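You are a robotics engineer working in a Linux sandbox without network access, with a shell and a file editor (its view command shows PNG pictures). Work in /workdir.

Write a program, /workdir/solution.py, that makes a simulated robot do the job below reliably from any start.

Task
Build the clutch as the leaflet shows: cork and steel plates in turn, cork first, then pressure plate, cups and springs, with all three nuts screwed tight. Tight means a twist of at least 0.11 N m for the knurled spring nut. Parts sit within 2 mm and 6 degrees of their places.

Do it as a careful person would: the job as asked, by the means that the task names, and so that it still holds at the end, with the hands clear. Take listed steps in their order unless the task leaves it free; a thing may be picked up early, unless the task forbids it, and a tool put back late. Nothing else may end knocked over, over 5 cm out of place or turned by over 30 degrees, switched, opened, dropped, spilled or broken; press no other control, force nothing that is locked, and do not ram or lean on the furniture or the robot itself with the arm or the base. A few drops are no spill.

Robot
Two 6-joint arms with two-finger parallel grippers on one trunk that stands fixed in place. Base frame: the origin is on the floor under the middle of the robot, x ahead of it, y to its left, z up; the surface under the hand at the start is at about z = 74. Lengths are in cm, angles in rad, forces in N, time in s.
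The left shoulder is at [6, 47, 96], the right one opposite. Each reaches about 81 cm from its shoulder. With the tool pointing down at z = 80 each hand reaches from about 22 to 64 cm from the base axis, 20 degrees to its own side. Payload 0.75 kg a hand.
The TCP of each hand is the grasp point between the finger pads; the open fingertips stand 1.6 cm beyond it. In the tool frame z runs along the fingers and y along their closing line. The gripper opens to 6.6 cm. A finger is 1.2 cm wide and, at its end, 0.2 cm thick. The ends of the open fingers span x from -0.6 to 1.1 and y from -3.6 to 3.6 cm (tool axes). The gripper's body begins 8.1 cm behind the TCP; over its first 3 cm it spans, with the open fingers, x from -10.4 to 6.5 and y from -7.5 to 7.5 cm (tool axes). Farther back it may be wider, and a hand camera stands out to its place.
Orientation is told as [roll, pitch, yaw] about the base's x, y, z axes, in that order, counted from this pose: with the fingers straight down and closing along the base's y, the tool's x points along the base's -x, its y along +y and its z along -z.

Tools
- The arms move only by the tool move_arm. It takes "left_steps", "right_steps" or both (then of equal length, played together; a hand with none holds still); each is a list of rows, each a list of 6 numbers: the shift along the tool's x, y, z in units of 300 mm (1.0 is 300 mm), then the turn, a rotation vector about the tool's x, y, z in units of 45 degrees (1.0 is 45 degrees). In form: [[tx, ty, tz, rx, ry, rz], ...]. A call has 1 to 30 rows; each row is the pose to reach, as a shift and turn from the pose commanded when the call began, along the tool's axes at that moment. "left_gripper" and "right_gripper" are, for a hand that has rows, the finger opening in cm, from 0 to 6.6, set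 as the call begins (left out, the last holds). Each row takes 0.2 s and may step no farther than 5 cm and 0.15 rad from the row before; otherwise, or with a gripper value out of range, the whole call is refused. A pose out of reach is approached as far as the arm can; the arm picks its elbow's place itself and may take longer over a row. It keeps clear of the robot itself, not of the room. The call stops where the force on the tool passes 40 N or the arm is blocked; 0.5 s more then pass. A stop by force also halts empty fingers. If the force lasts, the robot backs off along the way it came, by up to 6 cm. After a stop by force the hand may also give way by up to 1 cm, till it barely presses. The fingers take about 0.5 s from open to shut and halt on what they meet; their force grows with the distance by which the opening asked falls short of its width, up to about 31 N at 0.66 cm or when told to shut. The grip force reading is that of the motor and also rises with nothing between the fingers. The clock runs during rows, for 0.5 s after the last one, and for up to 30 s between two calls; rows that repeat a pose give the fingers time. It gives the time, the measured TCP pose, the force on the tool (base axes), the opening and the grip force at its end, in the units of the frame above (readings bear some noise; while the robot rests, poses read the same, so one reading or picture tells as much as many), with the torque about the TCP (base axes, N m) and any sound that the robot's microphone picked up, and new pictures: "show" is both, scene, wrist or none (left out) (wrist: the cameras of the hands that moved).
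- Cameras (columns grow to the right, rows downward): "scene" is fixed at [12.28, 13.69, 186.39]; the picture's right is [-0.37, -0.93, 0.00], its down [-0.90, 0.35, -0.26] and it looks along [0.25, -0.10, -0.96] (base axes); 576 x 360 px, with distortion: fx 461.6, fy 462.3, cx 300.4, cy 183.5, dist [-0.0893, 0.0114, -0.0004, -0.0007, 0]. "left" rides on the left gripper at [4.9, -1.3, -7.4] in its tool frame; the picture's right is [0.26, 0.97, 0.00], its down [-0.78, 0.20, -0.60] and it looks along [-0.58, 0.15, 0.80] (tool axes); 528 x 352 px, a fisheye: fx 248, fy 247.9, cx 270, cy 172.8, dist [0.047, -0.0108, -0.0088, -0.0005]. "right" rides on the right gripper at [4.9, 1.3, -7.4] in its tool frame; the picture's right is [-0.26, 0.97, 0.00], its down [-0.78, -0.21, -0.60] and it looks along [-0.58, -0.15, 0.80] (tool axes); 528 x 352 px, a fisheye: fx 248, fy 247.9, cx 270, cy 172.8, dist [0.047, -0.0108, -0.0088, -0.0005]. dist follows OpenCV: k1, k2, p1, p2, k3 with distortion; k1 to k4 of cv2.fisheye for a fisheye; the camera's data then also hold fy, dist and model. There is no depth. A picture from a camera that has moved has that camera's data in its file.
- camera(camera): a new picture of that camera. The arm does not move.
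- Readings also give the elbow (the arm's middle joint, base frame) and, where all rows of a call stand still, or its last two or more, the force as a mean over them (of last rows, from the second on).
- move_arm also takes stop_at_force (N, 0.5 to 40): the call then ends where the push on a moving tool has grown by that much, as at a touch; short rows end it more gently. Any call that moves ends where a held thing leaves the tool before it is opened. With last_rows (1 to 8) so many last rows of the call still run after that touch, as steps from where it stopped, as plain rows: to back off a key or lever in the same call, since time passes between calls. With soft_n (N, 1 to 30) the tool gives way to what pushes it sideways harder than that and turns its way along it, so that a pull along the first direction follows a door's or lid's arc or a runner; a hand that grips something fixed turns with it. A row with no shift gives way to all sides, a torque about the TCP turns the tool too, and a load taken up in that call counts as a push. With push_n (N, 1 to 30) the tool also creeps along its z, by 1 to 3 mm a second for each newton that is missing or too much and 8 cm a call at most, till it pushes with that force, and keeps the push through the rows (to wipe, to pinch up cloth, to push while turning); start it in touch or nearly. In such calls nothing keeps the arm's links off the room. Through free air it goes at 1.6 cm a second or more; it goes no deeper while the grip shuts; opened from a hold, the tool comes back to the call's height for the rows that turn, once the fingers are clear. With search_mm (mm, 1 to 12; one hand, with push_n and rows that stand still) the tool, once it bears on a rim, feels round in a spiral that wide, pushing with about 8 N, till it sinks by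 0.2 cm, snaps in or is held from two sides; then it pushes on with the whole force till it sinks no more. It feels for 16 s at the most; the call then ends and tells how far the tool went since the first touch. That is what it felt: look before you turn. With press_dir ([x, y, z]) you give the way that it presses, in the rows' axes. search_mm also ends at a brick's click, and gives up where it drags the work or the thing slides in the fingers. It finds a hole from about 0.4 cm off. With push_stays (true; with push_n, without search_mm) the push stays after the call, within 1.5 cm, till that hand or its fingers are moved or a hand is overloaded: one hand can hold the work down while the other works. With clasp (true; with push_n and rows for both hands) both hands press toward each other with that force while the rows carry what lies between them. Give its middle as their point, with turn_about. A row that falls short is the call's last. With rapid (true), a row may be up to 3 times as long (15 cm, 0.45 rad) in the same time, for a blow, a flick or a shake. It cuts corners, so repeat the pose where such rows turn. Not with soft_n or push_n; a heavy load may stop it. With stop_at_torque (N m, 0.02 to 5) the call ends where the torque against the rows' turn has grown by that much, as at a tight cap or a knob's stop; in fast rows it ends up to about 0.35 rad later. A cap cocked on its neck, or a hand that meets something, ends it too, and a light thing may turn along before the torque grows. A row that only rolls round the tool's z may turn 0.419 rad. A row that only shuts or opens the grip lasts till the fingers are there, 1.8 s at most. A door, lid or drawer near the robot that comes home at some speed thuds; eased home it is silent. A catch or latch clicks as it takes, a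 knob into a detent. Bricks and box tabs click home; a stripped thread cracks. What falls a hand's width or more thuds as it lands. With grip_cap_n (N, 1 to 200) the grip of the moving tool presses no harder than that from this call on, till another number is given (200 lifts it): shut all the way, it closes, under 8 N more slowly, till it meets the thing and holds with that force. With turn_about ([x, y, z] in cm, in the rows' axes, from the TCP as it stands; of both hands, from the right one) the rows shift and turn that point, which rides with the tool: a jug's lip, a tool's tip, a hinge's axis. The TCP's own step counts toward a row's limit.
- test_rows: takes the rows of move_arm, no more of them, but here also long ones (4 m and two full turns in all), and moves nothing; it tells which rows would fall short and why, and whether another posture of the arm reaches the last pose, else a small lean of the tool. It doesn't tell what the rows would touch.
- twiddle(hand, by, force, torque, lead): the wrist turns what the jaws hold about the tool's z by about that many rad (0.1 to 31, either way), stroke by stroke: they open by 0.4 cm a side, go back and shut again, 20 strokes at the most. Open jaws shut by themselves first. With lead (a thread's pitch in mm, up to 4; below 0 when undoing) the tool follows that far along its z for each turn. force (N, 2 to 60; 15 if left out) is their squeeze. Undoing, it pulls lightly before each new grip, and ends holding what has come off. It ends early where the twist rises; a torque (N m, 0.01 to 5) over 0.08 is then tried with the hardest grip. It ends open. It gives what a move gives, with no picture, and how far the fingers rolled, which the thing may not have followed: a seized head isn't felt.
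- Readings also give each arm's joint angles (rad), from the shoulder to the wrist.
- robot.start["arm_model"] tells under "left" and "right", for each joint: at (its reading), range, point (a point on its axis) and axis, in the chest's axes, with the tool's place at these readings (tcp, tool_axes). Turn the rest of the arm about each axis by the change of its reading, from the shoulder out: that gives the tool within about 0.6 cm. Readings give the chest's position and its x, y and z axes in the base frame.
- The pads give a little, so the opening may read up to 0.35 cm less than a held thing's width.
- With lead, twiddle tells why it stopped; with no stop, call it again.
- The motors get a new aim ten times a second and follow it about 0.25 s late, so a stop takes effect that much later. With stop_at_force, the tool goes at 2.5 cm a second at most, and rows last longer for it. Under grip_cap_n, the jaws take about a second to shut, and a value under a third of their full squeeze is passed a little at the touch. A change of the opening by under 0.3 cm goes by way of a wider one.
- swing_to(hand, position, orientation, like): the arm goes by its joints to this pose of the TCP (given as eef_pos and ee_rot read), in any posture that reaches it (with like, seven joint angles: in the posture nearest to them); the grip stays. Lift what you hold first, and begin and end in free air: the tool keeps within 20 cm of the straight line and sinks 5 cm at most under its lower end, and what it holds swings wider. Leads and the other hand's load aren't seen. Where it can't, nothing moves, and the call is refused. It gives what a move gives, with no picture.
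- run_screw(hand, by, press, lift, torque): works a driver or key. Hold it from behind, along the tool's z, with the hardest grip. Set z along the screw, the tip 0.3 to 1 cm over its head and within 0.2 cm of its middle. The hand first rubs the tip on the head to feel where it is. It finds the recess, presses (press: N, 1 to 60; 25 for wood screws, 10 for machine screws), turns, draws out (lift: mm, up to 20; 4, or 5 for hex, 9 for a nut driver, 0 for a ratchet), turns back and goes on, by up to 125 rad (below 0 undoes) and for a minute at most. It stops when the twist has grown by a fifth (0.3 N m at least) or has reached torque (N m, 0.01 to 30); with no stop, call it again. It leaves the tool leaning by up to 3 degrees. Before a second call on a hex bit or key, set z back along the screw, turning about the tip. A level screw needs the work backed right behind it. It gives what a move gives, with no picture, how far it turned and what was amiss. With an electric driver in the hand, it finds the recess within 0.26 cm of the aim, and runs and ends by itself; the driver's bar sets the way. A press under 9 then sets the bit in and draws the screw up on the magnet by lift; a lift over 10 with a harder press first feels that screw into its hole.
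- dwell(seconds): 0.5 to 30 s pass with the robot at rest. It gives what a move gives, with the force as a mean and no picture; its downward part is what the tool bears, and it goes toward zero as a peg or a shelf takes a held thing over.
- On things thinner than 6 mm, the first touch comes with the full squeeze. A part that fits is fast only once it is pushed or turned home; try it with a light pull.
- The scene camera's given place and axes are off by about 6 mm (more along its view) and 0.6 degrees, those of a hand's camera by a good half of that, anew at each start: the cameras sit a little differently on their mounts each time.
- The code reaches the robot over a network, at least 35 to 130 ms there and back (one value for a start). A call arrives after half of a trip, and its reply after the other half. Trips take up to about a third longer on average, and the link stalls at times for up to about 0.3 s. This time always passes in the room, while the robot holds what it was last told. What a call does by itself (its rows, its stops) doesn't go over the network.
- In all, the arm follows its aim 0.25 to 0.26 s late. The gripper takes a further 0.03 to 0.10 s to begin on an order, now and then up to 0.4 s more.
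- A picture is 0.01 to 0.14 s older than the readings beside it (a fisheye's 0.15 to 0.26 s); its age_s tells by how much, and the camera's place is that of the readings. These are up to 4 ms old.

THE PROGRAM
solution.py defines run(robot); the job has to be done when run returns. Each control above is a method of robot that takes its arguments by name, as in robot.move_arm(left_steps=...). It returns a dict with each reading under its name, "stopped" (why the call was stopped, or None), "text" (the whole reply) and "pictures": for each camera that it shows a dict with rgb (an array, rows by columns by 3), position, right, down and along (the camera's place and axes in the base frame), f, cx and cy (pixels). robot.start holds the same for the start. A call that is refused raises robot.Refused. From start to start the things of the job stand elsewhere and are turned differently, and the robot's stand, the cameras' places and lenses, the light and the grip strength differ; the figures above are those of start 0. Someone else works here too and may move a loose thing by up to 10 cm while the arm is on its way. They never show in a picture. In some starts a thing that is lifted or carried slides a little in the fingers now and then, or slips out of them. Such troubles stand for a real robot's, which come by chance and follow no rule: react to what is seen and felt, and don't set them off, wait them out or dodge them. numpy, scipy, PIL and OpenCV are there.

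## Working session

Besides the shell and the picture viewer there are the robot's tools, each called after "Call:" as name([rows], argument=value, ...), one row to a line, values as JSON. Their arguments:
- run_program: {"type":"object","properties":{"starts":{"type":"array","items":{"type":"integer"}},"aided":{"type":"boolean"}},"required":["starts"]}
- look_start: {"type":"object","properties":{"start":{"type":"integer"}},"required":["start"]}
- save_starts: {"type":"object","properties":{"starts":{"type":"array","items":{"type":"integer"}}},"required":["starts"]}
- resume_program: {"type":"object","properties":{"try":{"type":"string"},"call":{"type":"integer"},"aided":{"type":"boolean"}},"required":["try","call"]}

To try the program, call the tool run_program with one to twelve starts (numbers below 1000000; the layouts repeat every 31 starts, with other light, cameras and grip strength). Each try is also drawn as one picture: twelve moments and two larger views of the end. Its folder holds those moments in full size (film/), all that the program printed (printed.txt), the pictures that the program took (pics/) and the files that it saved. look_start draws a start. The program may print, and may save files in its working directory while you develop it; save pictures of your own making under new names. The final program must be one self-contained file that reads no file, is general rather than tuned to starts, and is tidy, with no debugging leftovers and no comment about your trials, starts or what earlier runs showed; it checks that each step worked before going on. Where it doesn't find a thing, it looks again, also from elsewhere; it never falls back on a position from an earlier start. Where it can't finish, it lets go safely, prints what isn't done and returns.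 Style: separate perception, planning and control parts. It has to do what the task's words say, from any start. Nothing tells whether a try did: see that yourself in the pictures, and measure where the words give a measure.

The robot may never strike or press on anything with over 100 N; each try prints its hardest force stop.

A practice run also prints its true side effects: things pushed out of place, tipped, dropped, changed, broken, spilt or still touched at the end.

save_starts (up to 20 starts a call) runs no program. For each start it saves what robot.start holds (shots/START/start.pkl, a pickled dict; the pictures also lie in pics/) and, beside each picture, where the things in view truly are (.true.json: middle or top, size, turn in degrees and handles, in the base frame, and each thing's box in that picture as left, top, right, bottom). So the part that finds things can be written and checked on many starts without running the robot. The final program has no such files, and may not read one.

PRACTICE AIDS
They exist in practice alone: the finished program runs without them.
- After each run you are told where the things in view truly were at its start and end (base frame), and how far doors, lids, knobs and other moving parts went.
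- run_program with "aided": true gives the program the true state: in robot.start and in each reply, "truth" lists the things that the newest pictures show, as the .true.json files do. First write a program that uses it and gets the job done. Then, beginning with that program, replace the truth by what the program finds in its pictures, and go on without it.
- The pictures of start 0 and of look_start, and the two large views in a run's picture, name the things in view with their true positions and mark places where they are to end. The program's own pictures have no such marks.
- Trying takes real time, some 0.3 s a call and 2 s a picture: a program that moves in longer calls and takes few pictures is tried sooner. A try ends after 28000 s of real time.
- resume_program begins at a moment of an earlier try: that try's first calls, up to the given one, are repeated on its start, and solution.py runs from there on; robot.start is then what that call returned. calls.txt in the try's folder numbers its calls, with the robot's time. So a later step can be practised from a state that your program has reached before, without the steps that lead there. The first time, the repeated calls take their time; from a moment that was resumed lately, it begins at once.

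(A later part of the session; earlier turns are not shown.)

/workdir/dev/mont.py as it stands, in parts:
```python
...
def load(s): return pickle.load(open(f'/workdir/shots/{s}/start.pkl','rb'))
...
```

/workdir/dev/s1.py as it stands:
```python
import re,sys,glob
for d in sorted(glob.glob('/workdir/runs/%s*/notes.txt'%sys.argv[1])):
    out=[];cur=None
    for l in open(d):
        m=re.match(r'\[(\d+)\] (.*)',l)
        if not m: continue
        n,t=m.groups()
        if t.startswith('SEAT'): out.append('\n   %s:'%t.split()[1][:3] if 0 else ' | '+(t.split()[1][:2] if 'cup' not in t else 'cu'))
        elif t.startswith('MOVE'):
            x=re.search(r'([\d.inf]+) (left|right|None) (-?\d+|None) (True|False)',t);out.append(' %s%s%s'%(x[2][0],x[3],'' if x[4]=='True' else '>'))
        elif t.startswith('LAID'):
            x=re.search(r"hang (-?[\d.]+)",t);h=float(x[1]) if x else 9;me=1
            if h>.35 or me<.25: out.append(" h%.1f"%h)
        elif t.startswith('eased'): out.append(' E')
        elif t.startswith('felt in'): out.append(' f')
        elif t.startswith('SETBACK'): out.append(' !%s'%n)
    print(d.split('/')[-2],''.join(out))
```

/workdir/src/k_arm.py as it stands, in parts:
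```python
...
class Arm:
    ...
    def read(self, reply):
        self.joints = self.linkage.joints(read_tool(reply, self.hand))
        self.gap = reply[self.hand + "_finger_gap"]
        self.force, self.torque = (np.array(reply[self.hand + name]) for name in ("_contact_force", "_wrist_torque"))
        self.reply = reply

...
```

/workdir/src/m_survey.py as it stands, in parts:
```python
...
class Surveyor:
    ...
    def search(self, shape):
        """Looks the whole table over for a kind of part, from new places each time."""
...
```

Call:
run_program(starts=[110,240,104,111,107,62,65,69,201,205,215,223], aided=true)

```text
start 110: the program ran to its end; ended at 686 s after 193 calls; force stops 0; side effects: none; picture: runs/029_start110/film.png
truly, at the start (base frame, cm): clutch basket middle [55.4, -0.6, 78.3], turned -94.0 degrees; cork plate middle [46.7, 22.7, 76.5], turned -81.0 degrees; steel plate middle [47.2, -26.3, 76.4], turned -102.0 degrees; cork plate middle [60.3, 22.7, 76.5], turned -69.0 degrees; steel plate middle [47.7, -40.1, 76.4], turned -83.0 degrees; cork plate middle [46.7, 36.5, 76.5], turned -96.0 degrees; steel plate middle [61.3, -39.6, 76.4], turned -108.0 degrees; cork plate middle [60.3, 36.5, 76.5], turned -75.0 degrees; pressure plate middle [60.8, -40.8, 77.3], turned -72.0 degrees; spring cup middle [43.1, 7.4, 74.9], turned -174.0 degrees; clutch spring middle [41.4, -4.6, 75.5], turned 7.0 degrees; spring cup middle [66.6, 8.6, 75.0], turned 34.0 degrees; clutch spring middle [69.1, 35.6, 75.5], turned 174.0 degrees; spring cup middle [36.0, 23.9, 75.0], turned -142.0 degrees; clutch spring middle [42.1, -0.4, 75.5], turned -147.0 degrees; knurled spring nut middle [38.0, -28.3, 74.8], turned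 102.0 degrees
truly, at the end (base frame, cm): clutch basket middle [55.4, -0.6, 78.3], turned -93.0 degrees; cork plate middle [46.7, 22.7, 76.5], turned -81.0 degrees; steel plate middle [47.2, -26.3, 76.4], turned -102.0 degrees; cork plate middle [55.5, -0.6, 78.3], turned -34.0 degrees; cork plate middle [46.7, 36.5, 76.5], turned -96.0 degrees; steel plate middle [61.3, -39.6, 76.4], turned -108.0 degrees; cork plate middle [60.3, 36.5, 76.5], turned -75.0 degrees; pressure plate middle [47.3, -40.3, 77.3], turned 31.0 degrees; spring cup middle [43.1, 7.4, 74.9], turned -174.0 degrees; clutch spring middle [41.4, -4.6, 75.5], turned 7.0 degrees; spring cup middle [66.6, 8.6, 75.0], turned 34.0 degrees; clutch spring middle [69.1, 35.6, 75.5], turned 174.0 degrees; spring cup middle [36.0, 23.9, 75.0], turned -142.0 degrees; clutch spring middle [42.1, -0.4, 75.5], turned -147.0 degrees; knurled spring nut middle [38.0, -28.3, 74.8], turned 102.0 degrees; knurled spring nut middle [36.3, -0.3, 74.8], turned 74.0 degrees
Setback: a part slipped out of the fingers
Cannot go on: no steel plate was found
Not put in: steel plate, cork plate, steel plate, cork plate, steel plate, cork plate, pressure plate, spring cup, spring cup, spring cup, spring, spring, spring, nut, nut, nut

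start 240: the program ran to its end; ended at 1420 s after 790 calls; force stops 0; side effects: none; picture: runs/029_start240/film.png
truly, at the start (base frame, cm): clutch basket middle [52.6, 15.2, 78.3], turned -86.0 degrees; cork plate middle [43.3, 39.9, 76.5], turned -84.0 degrees; steel plate middle [43.4, -10.5, 76.4], turned -101.0 degrees; cork plate middle [56.8, 39.3, 76.5], turned -72.0 degrees; steel plate middle [44.1, -24.3, 76.4], turned -82.0 degrees; cork plate middle [43.9, 53.7, 76.5], turned -99.0 degrees; steel plate middle [57.7, -23.6, 76.4], turned -107.0 degrees; cork plate middle [57.5, 53.1, 76.5], turned -78.0 degrees; pressure plate middle [44.5, -25.5, 77.3], turned -109.0 degrees; spring cup middle [38.3, 23.1, 75.0], turned -143.0 degrees; clutch spring middle [32.6, 34.4, 75.5], turned 92.0 degrees; spring cup middle [31.8, -1.0, 75.0], turned -52.0 degrees; clutch spring middle [63.4, 19.6, 75.5], turned 1.0 degrees; spring cup middle [33.0, 18.2, 75.0], turned 105.0 degrees; clutch spring middle [41.9, 23.0, 75.5], turned -104.0 degrees; knurled spring nut middle [63.8, 14.7, 74.8], turned 142.0 degrees
truly, at the end (base frame, cm): clutch basket middle [51.7, 15.8, 78.3], turned -85.0 degrees; cork plate middle [51.7, 15.8, 79.8], turned -145.0 degrees; pressure plate middle [51.7, 15.8, 80.8], turned -86.0 degrees; spring cup middle [50.5, 17.5, 79.6], turned -155.0 degrees; clutch spring middle [53.7, 16.0, 80.2], turned 110.0 degrees; spring cup middle [50.8, 13.9, 79.6], turned -65.0 degrees; clutch spring middle [50.8, 13.9, 80.2], turned -15.0 degrees; spring cup middle [53.8, 16.0, 79.6], turned -171.0 degrees; knurled spring nut middle [50.8, 13.9, 82.5], turned 99.0 degrees; knurled spring nut middle [53.8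, 16.0, 82.5], turned -102.0 degrees; knurled spring nut middle [50.5, 17.6, 82.5], turned 104.0 degrees; clutch parts board middle [50.2, 43.4, 75.1], turned -93.0 degrees; folded blue t-shirt middle [50.9, -63.4, 76.9], turned -89.0 degrees; folded blue t-shirt middle [52.6, -62.9, 74.9], turned -91.0 degrees
The clutch is built, and all three nuts are tight.

start 104: the program ran to its end; ended at 1567 s after 814 calls; force stops 0; side effects: none; picture: runs/029_start104/film.png
truly, at the start (base frame, cm): clutch basket middle [46.8, 19.3, 78.3], turned -89.0 degrees; cork plate middle [38.1, 42.2, 76.5], turned -83.0 degrees; steel plate middle [36.5, -7.6, 76.4], turned -99.0 degrees; cork plate middle [51.7, 41.8, 76.5], turned -71.0 degrees; steel plate middle [37.6, -21.4, 76.4], turned -81.0 degrees; cork plate middle [38.5, 56.0, 76.5], turned -98.0 degrees; steel plate middle [51.2, -20.3, 76.4], turned -105.0 degrees; cork plate middle [52.1, 55.6, 76.5], turned -77.0 degrees; pressure plate middle [36.1, -8.2, 77.3], turned -129.0 degrees; spring cup middle [57.9, 31.2, 76.4], turned -151.0 degrees; clutch spring middle [28.6, 31.2, 75.5], turned -101.0 degrees; spring cup middle [35.0, 12.4, 75.0], turned 104.0 degrees; clutch spring middle [58.5, 16.6, 75.5], turned -128.0 degrees; spring cup middle [62.1, 43.9, 75.0], turned 12.0 degrees; clutch spring middle [31.5, 17.5, 75.5], turned -71.0 degrees; knurled spring nut middle [29.2, 24.5, 74.8], turned 99.0 degrees
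truly, at the end (base frame, cm): clutch basket middle [46.5, 19.5, 78.3], turned -90.0 degrees; cork plate middle [46.5, 19.5, 79.8], turned -150.0 degrees; pressure plate middle [46.5, 19.5, 80.8], turned -91.0 degrees; spring cup middle [45.4, 17.7, 79.6], turned 146.0 degrees; spring cup middle [48.5, 19.5, 79.6], turned 118.0 degrees; clutch spring middle [45.3, 17.7, 80.2], turned -138.0 degrees; spring cup middle [45.4, 21.3, 79.6], turned -22.0 degrees; clutch spring middle [48.5, 19.4, 80.2], turned -60.0 degrees; knurled spring nut middle [48.6, 19.4, 82.5], turned 107.0 degrees; knurled spring nut middle [45.5, 21.3, 82.5], turned 57.0 degrees; knurled spring nut middle [45.4, 17.7, 82.5], turned -71.0 degrees; folded blue t-shirt middle [45.9, -58.4, 76.9], turned -89.0 degrees; clutch parts board middle [45.0, 45.8, 75.1], turned -92.0 degrees; folded blue t-shirt middle [47.6, -57.9, 74.9], turned -91.0 degrees
The clutch is built, and all three nuts are tight.

start 111: the program ran to its end; ended at 1100 s after 435 calls; force stops 0; side effects: none; picture: runs/029_start111/film.png
truly, at the start (base frame, cm): clutch basket middle [51.5, 24.0, 78.3], turned -90.0 degrees; cork plate middle [43.5, 49.1, 76.5], turned -79.0 degrees; steel plate middle [40.0, -1.0, 76.4], turned -106.0 degrees; cork plate middle [57.1, 49.7, 76.5], turned -67.0 degrees; steel plate middle [39.4, -14.8, 76.4], turned -88.0 degrees; cork plate middle [43.0, 62.9, 76.5], turned -94.0 degrees; steel plate middle [53.0, -15.4, 76.4], turned -113.0 degrees; cork plate middle [56.6, 63.5, 76.5], turned -73.0 degrees; pressure plate middle [45.7, -5.2, 77.1], turned 160.0 degrees; spring cup middle [31.2, 38.4, 75.0], turned 101.0 degrees; clutch spring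 middle [30.5, 28.0, 75.5], turned -106.0 degrees; spring cup middle [61.9, 32.8, 75.0], turned -104.0 degrees; clutch spring middle [36.5, 25.6, 75.5], turned -28.0 degrees; spring cup middle [32.0, 43.8, 75.0], turned 175.0 degrees; clutch spring middle [63.7, -15.1, 75.5], turned -124.0 degrees; knurled spring nut middle [38.1, 31.2, 74.8], turned 137.0 degrees
truly, at the end (base frame, cm): clutch basket middle [51.5, 24.0, 78.3], turned -90.0 degrees; cork plate middle [51.4, 24.0, 78.3], turned -150.0 degrees; steel plate middle [51.4, 24.0, 78.5], turned 90.0 degrees; cork plate middle [40.8, 43.3, 76.3], turned -118.0 degrees; steel plate middle [39.4, -14.8, 76.4], turned -88.0 degrees; cork plate middle [55.5, 31.1, 81.4], turned -119.0 degrees; steel plate middle [53.0, -15.4, 76.4], turned -113.0 degrees; cork plate middle [51.5, 24.0, 80.2], turned -30.0 degrees; pressure plate middle [38.6, -27.9, 74.8], turned 27.0 degrees; spring cup middle [31.2, 38.4, 75.0], turned 101.0 degrees; clutch spring middle [30.5, 28.0, 75.5], turned -106.0 degrees; spring cup middle [61.9, 32.8, 75.0], turned -104.0 degrees; clutch spring middle [36.5, 25.6, 75.5], turned -28.0 degrees; spring cup middle [32.0, 43.8, 75.0], turned 175.0 degrees; clutch spring middle [63.7, -15.1, 75.5], turned -124.0 degrees; knurled spring nut middle [38.1, 31.2, 74.8], turned 137.0 degrees
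Setback: a part slipped out of the fingers
Setback: a part slipped out of the fingers
Setback: no cork plate is in its place
Setback: the cork plate hangs over its place
Setback: a part slipped out of the fingers
Setback: the cork plate hangs over its place
Setback: the cork plate does not go down
Setback: the cork plate hangs over its place
Setback: the cork plate hangs over its place
Setback: the cork plate hangs over its place
Setback: the cork plate does not go down
Setback: the cork plate hangs over its place
Cannot go on: the cork plate hangs over its place
Not put in: cork plate, steel plate, cork plate, steel plate, cork plate, pressure plate, spring cup, spring cup, spring cup, spring, spring, spring, nut, nut, nut

start 107: the program ran to its end; ended at 1679 s after 844 calls; force stops 0; side effects: none; picture: runs/029_start107/film.png
truly, at the start (base frame, cm): clutch basket middle [58.6, 13.5, 78.3], turned -91.0 degrees; cork plate middle [45.7, 42.7, 76.5], turned -82.0 degrees; steel plate middle [46.7, -9.7, 76.4], turned -104.0 degrees; cork plate middle [59.3, 42.5, 76.5], turned -70.0 degrees; steel plate middle [46.7, -23.5, 76.4], turned -85.0 degrees; cork plate middle [45.9, 56.5, 76.5], turned -97.0 degrees; steel plate middle [60.3, -23.5, 76.7], turned -110.0 degrees; cork plate middle [59.5, 56.3, 76.5], turned -76.0 degrees; pressure plate middle [63.1, -18.9, 77.0], turned 0.0 degrees; spring cup middle [39.7, 19.7, 75.0], turned -128.0 degrees; clutch spring middle [39.7, 13.5, 75.5], turned -136.0 degrees; spring cup middle [35.6, 32.5, 75.0], turned 48.0 degrees; clutch spring middle [43.4, 11.2, 75.5], turned 112.0 degrees; spring cup middle [42.2, 6.8, 75.0], turned -38.0 degrees; clutch spring middle [56.2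, -3.4, 76.9], turned -146.0 degrees; knurled spring nut middle [46.7, 19.9, 74.8], turned 11.0 degrees
truly, at the end (base frame, cm): clutch basket middle [58.1, 13.6, 78.3], turned -94.0 degrees; cork plate middle [58.1, 13.6, 79.3], turned 147.0 degrees; cork plate middle [58.1, 13.6, 78.8], turned -94.0 degrees; cork plate middle [58.1, 13.6, 78.3], turned 147.0 degrees; cork plate middle [58.1, 13.6, 79.8], turned -33.0 degrees; pressure plate middle [58.0, 13.6, 80.8], turned 27.0 degrees; spring cup middle [57.1, 15.5, 79.6], turned -117.0 degrees; clutch spring middle [57.1, 15.5, 80.2], turned -130.0 degrees; spring cup middle [56.9, 11.8, 79.6], turned -93.0 degrees; clutch spring middle [60.1, 13.5, 80.2], turned 133.0 degrees; spring cup middle [60.2, 13.5, 79.6], turned -25.0 degrees; clutch spring middle [57.0, 11.8, 80.2], turned -168.0 degrees; knurled spring nut middle [60.2, 13.5, 82.5], turned -4.0 degrees; knurled spring nut middle [56.9, 11.9, 82.5], turned 29.0 degrees; knurled spring nut middle [57.2, 15.5, 82.5], turned -10.0 degrees; clutch parts board middle [52.5, 46.4, 75.1], turned -91.0 degrees
The clutch is built, and all three nuts are tight.

start 62: the program ran to its end; ended at 1574 s after 838 calls; force stops 0; side effects: none; picture: runs/029_start62/film.png
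truly, at the start (base frame, cm): clutch basket middle [50.5, 8.6, 78.3], turned -88.0 degrees; cork plate middle [37.5, 33.9, 76.5], turned -83.0 degrees; steel plate middle [36.6, -14.3, 76.4], turned -108.0 degrees; cork plate middle [51.1, 33.4, 76.5], turned -71.0 degrees; steel plate middle [35.7, -28.1, 76.4], turned -91.0 degrees; cork plate middle [38.1, 47.7, 76.5], turned -98.0 degrees; steel plate middle [49.3, -29.0, 76.4], turned -114.0 degrees; cork plate middle [51.6, 47.2, 76.5], turned -77.0 degrees; pressure plate middle [46.4, -23.3, 77.0], turned 92.0 degrees; spring cup middle [27.1, 26.3, 75.0], turned 178.0 degrees; clutch spring middle [32.2, 20.6, 75.5], turned 82.0 degrees; spring cup middle [32.1, 2.7, 75.0], turned 176.0 degrees; clutch spring middle [57.9, 20.2, 75.5], turned 98.0 degrees; spring cup middle [29.3, 14.8, 75.0], turned -107.0 degrees; clutch spring middle [34.7, 6.2, 75.5], turned -152.0 degrees; knurled spring nut middle [45.9, -0.8, 74.7], turned 176.0 degrees
truly, at the end (base frame, cm): clutch basket middle [49.8, 9.2, 78.3], turned -89.0 degrees; cork plate middle [49.8, 9.2, 78.8], turned -149.0 degrees; cork plate middle [49.8, 9.2, 79.8], turned -89.0 degrees; cork plate middle [49.8, 9.2, 78.3], turned 91.0 degrees; cork plate middle [49.8, 9.2, 79.3], turned 151.0 degrees; pressure plate middle [49.8, 9.1, 80.8], turned 150.0 degrees; spring cup middle [48.7, 11.0, 79.6], turned -167.0 degrees; spring cup middle [51.9, 9.2, 79.6], turned -155.0 degrees; clutch spring middle [48.7, 7.4, 80.2], turned 76.0 degrees; spring cup middle [48.7, 7.4, 79.6], turned -122.0 degrees; clutch spring middle [51.9, 9.2, 80.2], turned -137.0 degrees; knurled spring nut middle [48.7, 11.0, 82.5], turned 121.0 degrees; knurled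 spring nut middle [48.8, 7.4, 82.5], turned -133.0 degrees; knurled spring nut middle [51.9, 9.2, 82.5], turned 17.0 degrees; clutch parts board middle [44.4, 37.5, 75.1], turned -92.0 degrees; folded blue t-shirt middle [45.9, -68.4, 76.9], turned -89.0 degrees
Setback: the basket is not where it was
The clutch is built, and all three nuts are tight.

start 65: the program ran to its end; ended at 1955 s after 1056 calls; force stops 0; side effects: none; picture: runs/029_start65/film.png
truly, at the start (base frame, cm): clutch basket middle [52.0, 3.0, 78.3], turned -89.0 degrees; cork plate middle [44.0, 27.4, 76.5], turned -83.0 degrees; steel plate middle [40.9, -20.5, 76.4], turned -102.0 degrees; cork plate middle [57.6, 27.1, 76.5], turned -71.0 degrees; steel plate middle [41.4, -34.2, 76.4], turned -84.0 degrees; cork plate middle [44.3, 41.2, 76.5], turned -98.0 degrees; steel plate middle [55.0, -33.8, 76.4], turned -108.0 degrees; cork plate middle [57.9, 40.9, 76.5], turned -77.0 degrees; pressure plate middle [42.5, -34.6, 77.3], turned 159.0 degrees; spring cup middle [31.9, 19.8, 75.0], turned -35.0 degrees; clutch spring middle [37.2, -1.8, 75.5], turned -55.0 degrees; spring cup middle [32.8, 4.9, 75.0], turned 32.0 degrees; clutch spring middle [31.0, 8.9, 75.5], turned -93.0 degrees; spring cup middle [38.9, 17.7, 76.4], turned -161.0 degrees; clutch spring middle [31.0, -12.6, 75.5], turned 42.0 degrees; knurled spring nut middle [32.3, -1.9, 74.8], turned 28.0 degrees
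truly, at the end (base frame, cm): clutch basket middle [51.4, 3.3, 78.3], turned -90.0 degrees; cork plate middle [51.4, 3.3, 78.8], turned -150.0 degrees; cork plate middle [51.4, 3.3, 79.3], turned -30.0 degrees; cork plate middle [51.4, 3.3, 79.8], turned 90.0 degrees; cork plate middle [51.4, 3.3, 78.3], turned -150.0 degrees; pressure plate middle [51.3, 3.2, 80.8], turned 149.0 degrees; spring cup middle [50.3, 5.1, 79.6], turned -32.0 degrees; clutch spring middle [53.5, 3.3, 80.2], turned -74.0 degrees; spring cup middle [53.5, 3.2, 79.6], turned 18.0 degrees; clutch spring middle [50.3, 5.1, 80.2], turned -81.0 degrees; spring cup middle [50.3, 1.4, 79.6], turned 89.0 degrees; clutch spring middle [50.4, 1.5, 80.2], turned -55.0 degrees; knurled spring nut middle [50.4, 5.1, 82.5], turned 30.0 degrees; knurled spring nut middle [53.5, 3.3, 82.5], turned -109.0 degrees; knurled spring nut middle [50.4, 1.5, 82.5], turned -152.0 degrees; clutch parts board middle [50.9, 31.0, 75.1], turned -92.0 degrees
Setback: the basket is not where it was
Setback: a part slipped out of the fingers
The clutch is built, and all three nuts are tight.

start 69: the program ran to its end; ended at 1738 s after 899 calls; force stops 0; side effects: none; picture: runs/029_start69/film.png
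truly, at the start (base frame, cm): clutch basket middle [52.8, 13.7, 78.3], turned 27.0 degrees; cork plate middle [51.7, 37.7, 76.5], turned -81.0 degrees; steel plate middle [51.7, -9.7, 76.4], turned -104.0 degrees; cork plate middle [65.3, 37.7, 76.5], turned -69.0 degrees; steel plate middle [51.7, -23.5, 76.4], turned -87.0 degrees; cork plate middle [51.7, 51.5, 76.5], turned -96.0 degrees; steel plate middle [65.3, -23.5, 76.4], turned -110.0 degrees; cork plate middle [65.3, 51.5, 76.5], turned -75.0 degrees; pressure plate middle [59.4, -14.1, 77.0], turned 107.0 degrees; spring cup middle [42.6, 40.9, 75.0], turned 68.0 degrees; clutch spring middle [70.7, 23.6, 75.5], turned -68.0 degrees; spring cup middle [66.0, 9.4, 75.0], turned 15.0 degrees; clutch spring middle [58.5, 25.9, 76.9], turned 177.0 degrees; spring cup middle [67.3, 23.8, 75.0], turned -161.0 degrees; clutch spring middle [69.2, -8.7, 76.9], turned -91.0 degrees; knurled spring nut middle [43.4, -1.1, 74.7], turned 92.0 degrees
truly, at the end (base frame, cm): clutch basket middle [48.5, 15.2, 78.3], turned 35.0 degrees; cork plate middle [48.6, 15.2, 79.8], turned -85.0 degrees; pressure plate middle [48.5, 15.2, 80.8], turned 34.0 degrees; spring cup middle [47.3, 17.0, 79.6], turned 54.0 degrees; clutch spring middle [47.6, 13.3, 80.2], turned -68.0 degrees; spring cup middle [50.6, 15.4, 79.6], turned -73.0 degrees; clutch spring middle [47.3, 16.9, 80.2], turned 148.0 degrees; spring cup middle [47.6, 13.3, 79.6], turned -129.0 degrees; clutch spring middle [50.6, 15.4, 80.2], turned -106.0 degrees; knurled spring nut middle [47.6, 13.3, 82.5], turned -58.0 degrees; knurled spring nut middle [47.3, 16.9, 82.5], turned -98.0 degrees; knurled spring nut middle [50.6, 15.4, 82.5], turned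 -31.0 degrees; clutch parts board middle [58.5, 41.6, 75.1], turned -90.0 degrees; folded blue t-shirt middle [60.9, -63.4, 76.9], turned -89.0 degrees; folded blue t-shirt middle [62.6, -62.9, 74.9], turned -91.0 degrees
Setback: the basket is not where it was
The clutch is built, and all three nuts are tight.

start 201: the program ran to its end; ended at 1425 s after 774 calls; force stops 0; side effects: none; picture: runs/029_start201/film.png
truly, at the start (base frame, cm): clutch basket middle [44.4, 4.0, 78.3], turned 18.0 degrees; cork plate middle [36.7, 27.7, 76.5], turned -81.0 degrees; steel plate middle [35.8, -21.2, 76.4], turned -106.0 degrees; cork plate middle [50.3, 27.7, 76.5], turned -69.0 degrees; steel plate middle [35.3, -35.0, 76.4], turned -89.0 degrees; cork plate middle [36.7, 41.5, 76.5], turned -96.0 degrees; steel plate middle [48.9, -35.4, 76.4], turned -112.0 degrees; cork plate middle [50.3, 41.5, 76.5], turned -75.0 degrees; pressure plate middle [48.6, -27.1, 77.2], turned 108.0 degrees; spring cup middle [27.5, 35.8, 75.0], turned -14.0 degrees; clutch spring middle [31.9, 6.4, 75.5], turned 54.0 degrees; spring cup middle [59.9, 40.7, 75.0], turned 120.0 degrees; clutch spring middle [61.6, 32.9, 75.5], turned -176.0 degrees; spring cup middle [31.4, 12.0, 75.0], turned -167.0 degrees; clutch spring middle [58.7, -24.0, 75.5], turned -144.0 degrees; knurled spring nut middle [33.5, -8.6, 76.2], turned -119.0 degrees
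truly, at the end (base frame, cm): clutch basket middle [44.2, 4.6, 78.3], turned 20.0 degrees; cork plate middle [44.3, 4.7, 78.8], turned -160.0 degrees; cork plate middle [44.2, 4.7, 79.8], turned -40.0 degrees; cork plate middle [44.3, 4.7, 78.3], turned -160.0 degrees; cork plate middle [44.3, 4.7, 79.3], turned -160.0 degrees; pressure plate middle [44.2, 4.6, 80.8], turned 20.0 degrees; spring cup middle [46.3, 4.2, 79.6], turned 64.0 degrees; clutch spring middle [43.6, 6.6, 80.2], turned 71.0 degrees; spring cup middle [43.6, 6.6, 79.6], turned 76.0 degrees; spring cup middle [42.9, 3.1, 79.6], turned -75.0 degrees; clutch spring middle [46.3, 4.3, 80.2], turned -130.0 degrees; knurled spring nut middle [43.5, 6.6, 82.5], turned -106.0 degrees; knurled spring nut middle [42.9, 3.0, 82.5], turned 169.0 degrees; knurled spring nut middle [46.3, 4.3, 82.5], turned 56.0 degrees; clutch parts board middle [43.5, 31.5, 75.1], turned -90.0 degrees; folded blue t-shirt middle [45.9, -73.4, 76.9], turned -89.0 degrees
Setback: the nut is not where it was
The clutch is built, and all three nuts are tight.

start 205: the program ran to its end; ended at 1504 s after 790 calls; force stops 0; side effects: none; picture: runs/029_start205/film.png
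truly, at the start (base frame, cm): clutch basket middle [45.3, -1.2, 78.3], turned -91.0 degrees; cork plate middle [37.6, 26.7, 76.5], turned -80.0 degrees; steel plate middle [35.6, -28.0, 76.4], turned -94.0 degrees; cork plate middle [51.2, 26.9, 76.5], turned -68.0 degrees; steel plate middle [37.9, -41.6, 76.4], turned -78.0 degrees; cork plate middle [37.5, 40.5, 76.5], turned -95.0 degrees; steel plate middle [51.3, -39.3, 76.4], turned -100.0 degrees; cork plate middle [51.1, 40.7, 76.5], turned -74.0 degrees; pressure plate middle [44.4, -26.0, 77.2], turned -148.0 degrees; spring cup middle [34.2, 17.0, 76.4], turned -89.0 degrees; clutch spring middle [34.9, 5.5, 75.5], turned -138.0 degrees; spring cup middle [40.2, 14.9, 76.4], turned 32.0 degrees; clutch spring middle [62.7, 23.3, 75.5], turned 9.0 degrees; spring cup middle [27.8, 13.4, 75.0], turned -167.0 degrees; clutch spring middle [57.4, -2.2, 75.5], turned -93.0 degrees; knurled spring nut middle [28.8, -8.3, 74.8], turned -127.0 degrees
truly, at the end (base frame, cm): clutch basket middle [45.0, -1.2, 78.3], turned -93.0 degrees; cork plate middle [45.1, -1.2, 78.8], turned 148.0 degrees; cork plate middle [45.0, -1.1, 79.8], turned 88.0 degrees; cork plate middle [45.1, -1.2, 78.3], turned 148.0 degrees; cork plate middle [45.1, -1.2, 79.3], turned 148.0 degrees; pressure plate middle [45.0, -1.2, 80.8], turned 149.0 degrees; spring cup middle [47.2, -1.2, 79.6], turned -34.0 degrees; clutch spring middle [47.2, -1.3, 80.2], turned -159.0 degrees; spring cup middle [43.9, -3.0, 79.6], turned 12.0 degrees; clutch spring middle [44.1, 0.6, 80.2], turned -12.0 degrees; spring cup middle [44.0, 0.7, 79.6], turned -142.0 degrees; clutch spring middle [43.9, -2.9, 80.2], turned -88.0 degrees; knurled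 spring nut middle [44.1, 0.7, 82.5], turned -140.0 degrees; knurled spring nut middle [47.1, -1.3, 82.5], turned -18.0 degrees; knurled spring nut middle [43.9, -3.0, 82.5], turned 123.0 degrees; clutch fittings board middle [42.9, -30.6, 75.1], turned -80.0 degrees
The clutch is built, and all three nuts are tight.

start 215: the program ran to its end; ended at 825 s after 334 calls; force stops 0; side effects: none; picture: runs/029_start215/film.png
truly, at the start (base frame, cm): clutch basket middle [54.9, 4.0, 78.3], turned -79.0 degrees; cork plate middle [41.7, 27.7, 76.5], turned -81.0 degrees; steel plate middle [41.6, -22.2, 76.4], turned -100.0 degrees; cork plate middle [55.3, 27.7, 76.5], turned -69.0 degrees; steel plate middle [42.6, -36.0, 76.4], turned -83.0 degrees; cork plate middle [41.7, 41.5, 76.5], turned -96.0 degrees; steel plate middle [56.1, -35.0, 76.4], turned -106.0 degrees; cork plate middle [55.3, 41.5, 76.5], turned -75.0 degrees; pressure plate middle [41.7, -21.5, 77.3], turned -121.0 degrees; spring cup middle [31.1, 6.7, 75.0], turned -27.0 degrees; clutch spring middle [38.5, -2.5, 75.5], turned -142.0 degrees; spring cup middle [31.1, -8.7, 75.0], turned -103.0 degrees; clutch spring middle [33.8, 34.4, 75.5], turned 169.0 degrees; spring cup middle [65.1, 40.9, 75.0], turned 151.0 degrees; clutch spring middle [41.6, 7.2, 75.5], turned -89.0 degrees; knurled spring nut middle [33.3, -5.0, 74.8], turned -100.0 degrees
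truly, at the end (base frame, cm): clutch basket middle [54.9, 4.0, 78.3], turned -79.0 degrees; cork plate middle [54.8, 3.9, 78.8], turned -140.0 degrees; cork plate middle [54.8, 4.0, 79.8], turned -79.0 degrees; cork plate middle [54.9, 4.0, 79.3], turned -140.0 degrees; cork plate middle [54.9, 3.9, 78.3], turned -140.0 degrees; pressure plate middle [54.9, 4.0, 80.8], turned -78.0 degrees; spring cup middle [31.1, 6.7, 75.0], turned -27.0 degrees; clutch spring middle [38.5, -2.5, 75.5], turned -142.0 degrees; spring cup middle [57.0, 4.4, 79.6], turned -42.0 degrees; clutch spring middle [33.8, 34.4, 75.5], turned 169.0 degrees; spring cup middle [53.5, 5.5, 79.6], turned 117.0 degrees; clutch spring middle [41.6, 7.2, 75.5], turned -89.0 degrees; knurled spring nut middle [33.3, -5.0, 74.8], turned -100.0 degrees; knurled spring nut middle [31.3, -29.0, 74.8], turned -8.0 degrees; knurled spring nut middle [32.2, 10.7, 74.8], turned 128.0 degrees; clutch parts board middle [48.5, 31.5, 75.1], turned -90.0 degrees
Setback: a part slipped out of the fingers
Setback: a part slipped out of the fingers
Setback: a part slipped out of the fingers
Setback: a part slipped out of the fingers
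Cannot go on: the spring cup cannot be taken from where it lies
Not put in: spring cup, spring, spring, spring, nut, nut, nut

start 223: the program ran to its end; ended at 1536 s after 802 calls; force stops 0; side effects: none; picture: runs/029_start223/film.png
truly, at the start (base frame, cm): clutch basket middle [46.5, 19.0, 78.3], turned -90.0 degrees; cork plate middle [37.2, 47.2, 76.5], turned -87.0 degrees; steel plate middle [36.9, -6.1, 76.4], turned -103.0 degrees; cork plate middle [50.7, 45.7, 76.5], turned -75.0 degrees; steel plate middle [37.2, -19.9, 76.4], turned -84.0 degrees; cork plate middle [38.7, 60.9, 76.5], turned -102.0 degrees; steel plate middle [50.8, -19.6, 76.4], turned -109.0 degrees; cork plate middle [52.2, 59.5, 76.5], turned -81.0 degrees; pressure plate middle [39.8, -7.9, 77.3], turned -94.0 degrees; spring cup middle [56.8, 17.3, 75.0], turned -115.0 degrees; clutch spring middle [34.1, 34.9, 76.9], turned 123.0 degrees; spring cup middle [31.8, 13.0, 75.0], turned -118.0 degrees; clutch spring middle [52.1, 31.2, 74.6], turned -6.0 degrees; spring cup middle [35.0, 24.2, 75.0], turned -152.0 degrees; clutch spring middle [27.5, 1.8, 75.5], turned 117.0 degrees; knurled spring nut middle [57.2, 26.8, 74.8], turned -168.0 degrees
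truly, at the end (base frame, cm): clutch basket middle [45.4, 19.7, 78.3], turned -92.0 degrees; cork plate middle [45.4, 19.6, 79.8], turned -152.0 degrees; pressure plate middle [45.4, 19.7, 80.8], turned 28.0 degrees; spring cup middle [44.3, 17.9, 79.6], turned 72.0 degrees; spring cup middle [47.5, 19.6, 79.6], turned -106.0 degrees; clutch spring middle [44.3, 17.9, 80.2], turned 51.0 degrees; spring cup middle [44.4, 21.5, 79.6], turned -156.0 degrees; clutch spring middle [47.5, 19.7, 80.2], turned 141.0 degrees; knurled spring nut middle [44.3, 17.9, 82.5], turned -152.0 degrees; knurled spring nut middle [44.4, 21.5, 82.5], turned -8.0 degrees; knurled spring nut middle [47.5, 19.6, 82.5], turned -35.0 degrees; clutch parts board middle [44.4, 50.3, 75.1], turned -96.0 degrees; folded blue t-shirt middle [45.9, -58.4, 76.9], turned -89.0 degrees; folded blue t-shirt middle [47.6, -57.9, 74.9], turned -91.0 degrees
The clutch is built, and all three nuts are tight.
```

```bash
cd /workdir; python3 dev/s1.py 029; for s in 107 62 104; do echo == $s; grep -h -e PROBE runs/029_start$s/notes.txt | sed 's/\[[0-9]*\] PROBE//; s/(\(\[[^]]*\]\), / /; s/[(),]//g' | awk '{printf "%s tq %s g %s y %s | ", $1,$2,$3,$5; if (NR%4==0) print ""}'; done
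```

```text
029_start104  | co l0 f h2.7 h2.7 E | st l15 | co l0 | st r0> l-15 | co l0 | st r0> l-15 | co l0 | pr r0> l0 | cu l0 | cu l0 | cu l0 | sp l0 h0.7 h0.8 E | sp l0 h0.5 | sp l12 | nu l0 f | nu l0 f | nu l12 f
029_start107  | co l0 | st l30 | co l0 | st r0> l15 | co l0 | st r0> l15 | co l0 | pr r15> l15 | cu l22 | cu l12 | cu l-22 | sp l22 | sp l12 | sp l36 f | nu r12> l22 f | nu r22> l12 f | nu l22 f
029_start110  | co l30 !57 | st
029_start111  | co l0 f | st !66 l-15 | co l0 !110 h9.0 h9.0 h9.0 !117 l0 h2.5 h2.8 E h2.4 E h2.1 !159 l-15 !169 h2.4 E h2.1 E h2.1 !189 l30 f f f f !232 l0 h3.6 h3.4 E h2.4 E h2.2 !279 l-15 h3.5 h3.3 E h2.5 E h2.1 !317 l-15 f h2.0 h3.7 E h3.2 E h3.1 !361 l0 f f f f !395 l0 h2.8 h3.7 E h3.0 E h2.2 !434
029_start201  | co l0 | st r22 | co l0 | st r22 | co l0 | st r22 | co l0 | pr r30 | cu l0 | cu l0 | cu l12 f | sp l0 h0.6 | sp l12 | sp r22 | nu l12 f h9.0 | nu r22 !448 r22 f | nu l22 f
029_start205  | co l0 | st r15 | co l0 | st r15 | co l0 | st r15 | co l0 | pr r15 | cu l22 | cu l12 | cu l22 | sp r22 | sp l12 | sp r36 h1.4 | nu r22 f | nu r12 f | nu r-62 f
029_start215  | co l-15 !53 l22 | st r8> l22 !113 l30 | co l22 !153 | st r8> l30 | co l22 !199 l15 | st r0> l30 | co l22 | pr r42 | cu l30 | cu l22 | cu NNone
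029_start223  | co l0 | st l-15 | co l0 | st r-15> l-15 | co l0 | st r0> l-15 | co l0 | pr r0> l0 h0.4 | cu l0 | cu l0 | cu l0 | sp l0 | sp l0 | sp l66 f f h9.0 h0.5 | nu l22 f | nu r22> l0 f | nu l0 f
029_start240  | co l0 | st l30 | co l0 | st r0> l15 | co l0 | st r0> l15 | co l0 | pr r0> l15 | cu l0 | cu l0 | cu l0 | sp l0 h0.5 | sp l0 h0.5 | sp l22 | nu l12 f | nu l22 f | nu l-30 f
029_start62  | co l0 | st l30 | co l0 | st r0> l15 | co l0 | st r0> l15 | co l0 | pr r42 | cu l12 | cu l0 | cu l12 | sp l12 h0.4 | sp l0 h0.8 h1.5 E | sp l12 | nu l12 f | nu l-90> l-62 f | nu r90> r58 f !654 l12 f
029_start65  | co l15 | st r30 | co l15 | st r30 | co l15 f | st r30 | co l-15 | pr r30 | cu l22 | cu l12 | cu l30 | sp l22 | sp l12 | sp l22 | nu l30 f | nu l22 f | nu r90> r62 !768 r30 f !951
029_start69  | co l0 | st r30> l22 | co l0 | st r0> l22 | co l0 | st r30> l22 | co l8 | pr r15> l30 | cu l0 | cu l22 | cu NNone l42 | sp l0 h0.4 | sp l36 f | sp r54> l0 h0.4 | nu l42 f | nu l48 !542 l0 f | nu r22> l0 f
== 107
-0.516 tq 0.09 g 1.47 y -4.0 | -0.446 tq 0.06 g 1.44 y 43.0 | -0.370 tq 0.08 g 1.43 y 43.0 | -0.294 tq 0.12 g 1.42 y 43.0 | 
-0.221 tq 0.1 g 1.4 y 43.0 | -0.144 tq 0.08 g 1.4 y 43.0 | -0.068 tq 0.11 g 1.39 y 42.0 | 0.000 tq 0.14 g 1.4 y 42.0 | 
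0.076 tq 0.14 g 1.4 y 42.0 | 0.146 tq 0.15 g 1.41 y -4.0 | 0.223 tq 0.13 g 1.38 y -4.0 | 0.301 tq 0.08 g 1.39 y -4.0 | 
0.380 tq 0.07 g 1.39 y -4.0 | 0.449 tq 0.11 g 1.42 y -4.0 | 0.530 tq 0.09 g 1.42 y -4.0 | 0.600 tq 0.16 g 1.42 y -4.0 | 
-0.534 tq 0.1 g 1.48 y -4.0 | -0.458 tq 0.11 g 1.47 y 40.0 | -0.387 tq 0.09 g 1.41 y 40.0 | -0.307 tq 0.08 g 1.43 y 40.0 | 
-0.234 tq 0.1 g 1.39 y 40.0 | -0.162 tq 0.11 g 1.38 y 40.0 | -0.081 tq 0.13 g 1.37 y 39.0 | -0.014 tq 0.09 g 1.37 y 39.0 | 
0.066 tq 0.12 g 1.38 y 39.0 | 0.136 tq 0.14 g 1.44 y 39.0 | 0.212 tq 0.16 g 1.44 y -4.0 | 0.289 tq 0.14 g 1.42 y -4.0 | 
0.362 tq 0.11 g 1.43 y -4.0 | 0.436 tq 0.02 g 1.43 y -4.0 | 0.514 tq 0.06 g 1.43 y -4.0 | 0.589 tq 0.1 g 1.43 y -4.0 | 
== 62
-0.540 tq 0.08 g 1.37 y 122.0 | -0.466 tq 0.08 g 1.37 y 122.0 | -0.393 tq 0.13 g 1.37 y 122.0 | -0.322 tq 0.12 g 1.37 y 122.0 | 
-0.239 tq 0.1 g 1.37 y 122.0 | -0.168 tq 0.16 g 1.37 y 122.0 | -0.094 tq 0.15 g 1.37 y 122.0 | -0.022 tq 0.19 g 1.37 y 122.0 | 
0.054 tq 0.17 g 1.37 y 122.0 | 0.132 tq 0.13 g 1.37 y 122.0 | 0.206 tq 0.17 g 1.38 y 122.0 | 0.278 tq 0.22 g 1.38 y 122.0 | 
0.353 tq 0.25 g 1.41 y 122.0 | 0.427 tq 0.19 g 1.41 y 122.0 | 0.504 tq 0.23 g 1.41 y 122.0 | 0.581 tq 0.19 g 1.41 y 122.0 | 
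-0.559 tq 0.18 g 1.32 y 122.0 | -0.480 tq 0.19 g 1.33 y 122.0 | -0.413 tq 0.2 g 1.33 y 122.0 | -0.337 tq 0.23 g 1.39 y 122.0 | 
-0.260 tq 0.19 g 1.39 y 122.0 | -0.183 tq 0.22 g 1.39 y 122.0 | -0.108 tq 0.19 g 1.39 y 122.0 | -0.030 tq 0.13 g 1.39 y 122.0 | 
0.039 tq 0.23 g 1.37 y 122.0 | 0.116 tq 0.21 g 1.37 y 122.0 | 0.189 tq 0.2 g 1.36 y 122.0 | 0.265 tq 0.16 g 1.36 y 122.0 | 
0.339 tq 0.18 g 1.36 y 122.0 | 0.415 tq 0.23 g 1.35 y 122.0 | 0.493 tq 0.25 g 1.37 y 122.0 | 0.564 tq 0.23 g 1.37 y 122.0 | 
== 104
-0.578 tq 0.05 g 1.4 y 107.0 | -0.503 tq 0.05 g 1.4 y 107.0 | -0.427 tq 0.08 g 1.4 y 107.0 | -0.351 tq 0.07 g 1.4 y 107.0 | 
-0.287 tq 0.09 g 1.4 y 107.0 | -0.198 tq 0.09 g 1.4 y 107.0 | -0.135 tq 0.1 g 1.4 y 107.0 | -0.056 tq 0.13 g 1.4 y 107.0 | 
0.014 tq 0.14 g 1.4 y 107.0 | 0.096 tq 0.11 g 1.4 y 107.0 | 0.164 tq 0.22 g 1.4 y 107.0 | 0.233 tq 0.2 g 1.4 y 107.0 | 
0.319 tq 0.15 g 1.4 y 107.0 | 0.384 tq 0.15 g 1.38 y 107.0 | 0.468 tq 0.15 g 1.38 y 107.0 | 0.535 tq 0.21 g 1.38 y 107.0 | 
-0.588 tq 0.24 g 1.37 y 107.0 | -0.510 tq 0.18 g 1.37 y 107.0 | -0.441 tq 0.17 g 1.37 y 107.0 | -0.351 tq 0.14 g 1.37 y 107.0 | 
-0.285 tq 0.17 g 1.37 y 107.0 | -0.203 tq 0.17 g 1.38 y 107.0 | -0.136 tq 0.22 g 1.36 y 107.0 | -0.062 tq 0.19 g 1.37 y 107.0 | 
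0.015 tq 0.22 g 1.37 y 107.0 | 0.084 tq 0.17 g 1.36 y 107.0 | 0.160 tq 0.2 g 1.35 y 107.0 | 0.233 tq 0.24 g 1.39 y 107.0 | 
0.307 tq 0.21 g 1.39 y 107.0 | 0.386 tq 0.21 g 1.4 y 107.0 | 0.460 tq 0.17 g 1.39 y 107.0 | 0.533 tq 0.21 g 1.39 y 107.0 | 
```

```bash
cd /workdir; python3 - <<'E'
import glob,re
for d in sorted(glob.glob('runs/029_*')):
    L=open(d+'/notes.txt').read().split('\n')
    i=[k for k,l in enumerate(L) if 'PROBE' in l]
    if not i: continue
    out=[];k0=max(k for k,l in enumerate(L[:i[0]]) if 'SEAT nut' in l);y0=None
    for l in L[k0:]:
        m=re.search(r"back .*?\('TRUE', \[([^\]]*)\], (-?[\d.]+), \d+\) \('TRUE', \[[^\]]*\], (-?[\d.]+)",l)
        if m:
            z=float(m[1].split(',')[2]);y=float(m[2])-float(m[3])
            if y0 is None and z>83.05: y0=y
            if y0 is not None and z<82.65: out.append('%d'%((y0-y+180)%360-180))
        if 'PROBE' in l and 'P' not in out[-1:]: out.append('P')
        if 'NUT DONE' in l: out.append('DONE')
    print(d[9:],re.search(r'PROBE \S+ \S+ \S+ (\S+)',L[i[0]])[1],' '.join(out))
E
```

```text
start104 32.7 P DONE
start107 22.2 P DONE
start201 33.0 P DONE
start205 26.7 P DONE
start223 32.6 -24 -86 P -31 P -25 -22 -22 -21 -21 -20 DONE -20 -19 -18 -18 -17
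start240 33.5 -22 -84 P -32 P -26 -25 -24 -24 -23 -23 DONE -22 -19 -18 -18 -17
start62 33.2 P DONE
start65 30.4 P DONE P DONE
start69 33.3 P DONE
```

```bash
cd /workdir; cat > dev/n3.py <<'E'
import pickle,sys,glob,numpy as np
for p in sys.argv[1:]:
    f=open(p+'/log.pkl','rb');n=0;seq={};ff=[];by=0
    while True:
        try: name,kw,r=pickle.load(f)
        except Exception: break
        if isinstance(r,dict):
            for h in('left','right'):
                if 1.2<r[h+'_finger_gap']<1.5 and r[h+'_finger_force']>10: ff.append(r[h+'_finger_force'])
            T=r.get('truth') or [];B=[t for t in T if t['name']=='clutch basket']
            for t in T:
                if B and 'nut' in t['name'] and 82<t['centre'][2]<83.2:
                    d=np.array(t['centre'][:2])-B[0]['centre'][:2]
                    key=int(round((np.degrees(np.arctan2(d[1],d[0]))-B[0]['yaw']-90)/120))%3
                    seq.setdefault(key,[]).append((n,t['centre'][2],t['yaw']-B[0]['yaw']))
        n+=1
    for k,s in sorted(seq.items()):
        e=[int((s[0][2]-y+180)%360-180) for n,z,y in s if z<82.55];e=[x for i,x in enumerate(e) if i==0 or x!=e[i-1]]
        print(p[5:],k,'grip %.0f'%np.median(ff),'first',s[0],'abs last %d'%((s[-1][2]+180)%360-180),e[:30])
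E
python3 dev/n3.py runs/029_* runs/024_start92 runs/024_start89 runs/023_start4 | cut -c1-200
```

```text
029_start104 0 grip 33 first (400, 83.1, 220.0) abs last -163 [-39, -37, 8, 9, 10, 16, 17, 18, 20, 21, 22, 23]
029_start104 1 grip 33 first (512, 83.1, 168.0) abs last 147 [-71, -69, -23, -22, 8, 12, 15, 17, 18, 19, 20, 21]
029_start107 0 grip 22 first (396, 83.1, 104.0) abs last 90 [-9, -8, 2, 6, 8, 9, 10, 11, 12, 13, 15, 14]
029_start107 1 grip 22 first (622, 82.5, 86.0) abs last 83 [0, 1, 3]
029_start107 2 grip 22 first (729, 82.5, 136.0) abs last 123 [0, 1, 3, 4, 12, 13, 12, 13]
029_start201 0 grip 33 first (333, 83.1, -104.0) abs last -126 [-83, -82, -38, -37, -36, 5, 10, 13, 14, 15, 16, 18, 20, 22, 23, 22]
029_start205 1 grip 27 first (485, 83.1, -23.0) abs last -47 [-18, -17, 11, 14, 15, 16, 17, 18, 20, 21, 22, 23, 24, 25, 24, 25, 24, 25, 24]
029_start223 1 grip 33 first (616, 82.5, 84.0) abs last 84 [0]
029_start223 2 grip 33 first (637, 83.1, -31.0) abs last -60 [-42, -41, -40, -36, -32, -27, -23, -19, -15, -11, -6, -2, 2, 6, 9, 11, 13, 14, 15, 16, 17, 18, 19, 20, 22, 23, 24, 25, 26, 27]
029_start240 2 grip 33 first (626, 83.1, 216.0) abs last -176 [-35, -30, -26, -22, -18, -14, -9, -5, -1, 4, 8, 12, 14, 16, 17, 18, 19, 20, 21, 22, 23, 24, 25, 26, 27, 30, 31, 32]
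029_start62 1 grip 33 first (519, 83.1, 229.0) abs last -150 [-45, -44, 2, 3, 4, 8, 9, 10, 11, 12, 14, 17, 18, 19, 18, 19, 18, 19]
029_start65 1 grip 30 first (616, 83.1, 146.0) abs last 120 [15, 17, 18, 20, 21, 23, 24, 25, 26, 27, 26]
029_start69 1 grip 33 first (564, 83.1, -70.0) abs last -93 [-41, -40, 4, 5, 12, 17, 18, 20, 21, 22, 23]
024_start92 2 grip 23 first (760, 83.1, 200.0) abs last -173 [-136, -133, -88, -86, -35, -13, -12, 4, 5, 6, 7, 6, 8, 9, 10, 11, 12, 13]
024_start89 0 grip 28 first (365, 83.1, -1.0) abs last -21 [-55, -52, 8, 9, 11, 12, 14, 15, 14, 16, 17, 18, 20]
023_start4 0 grip 24 first (176, 83.1, -275.0) abs last 75 [-66, -65, -20, 6, 7, 6, 8, 9, 10, 11, 10]
```

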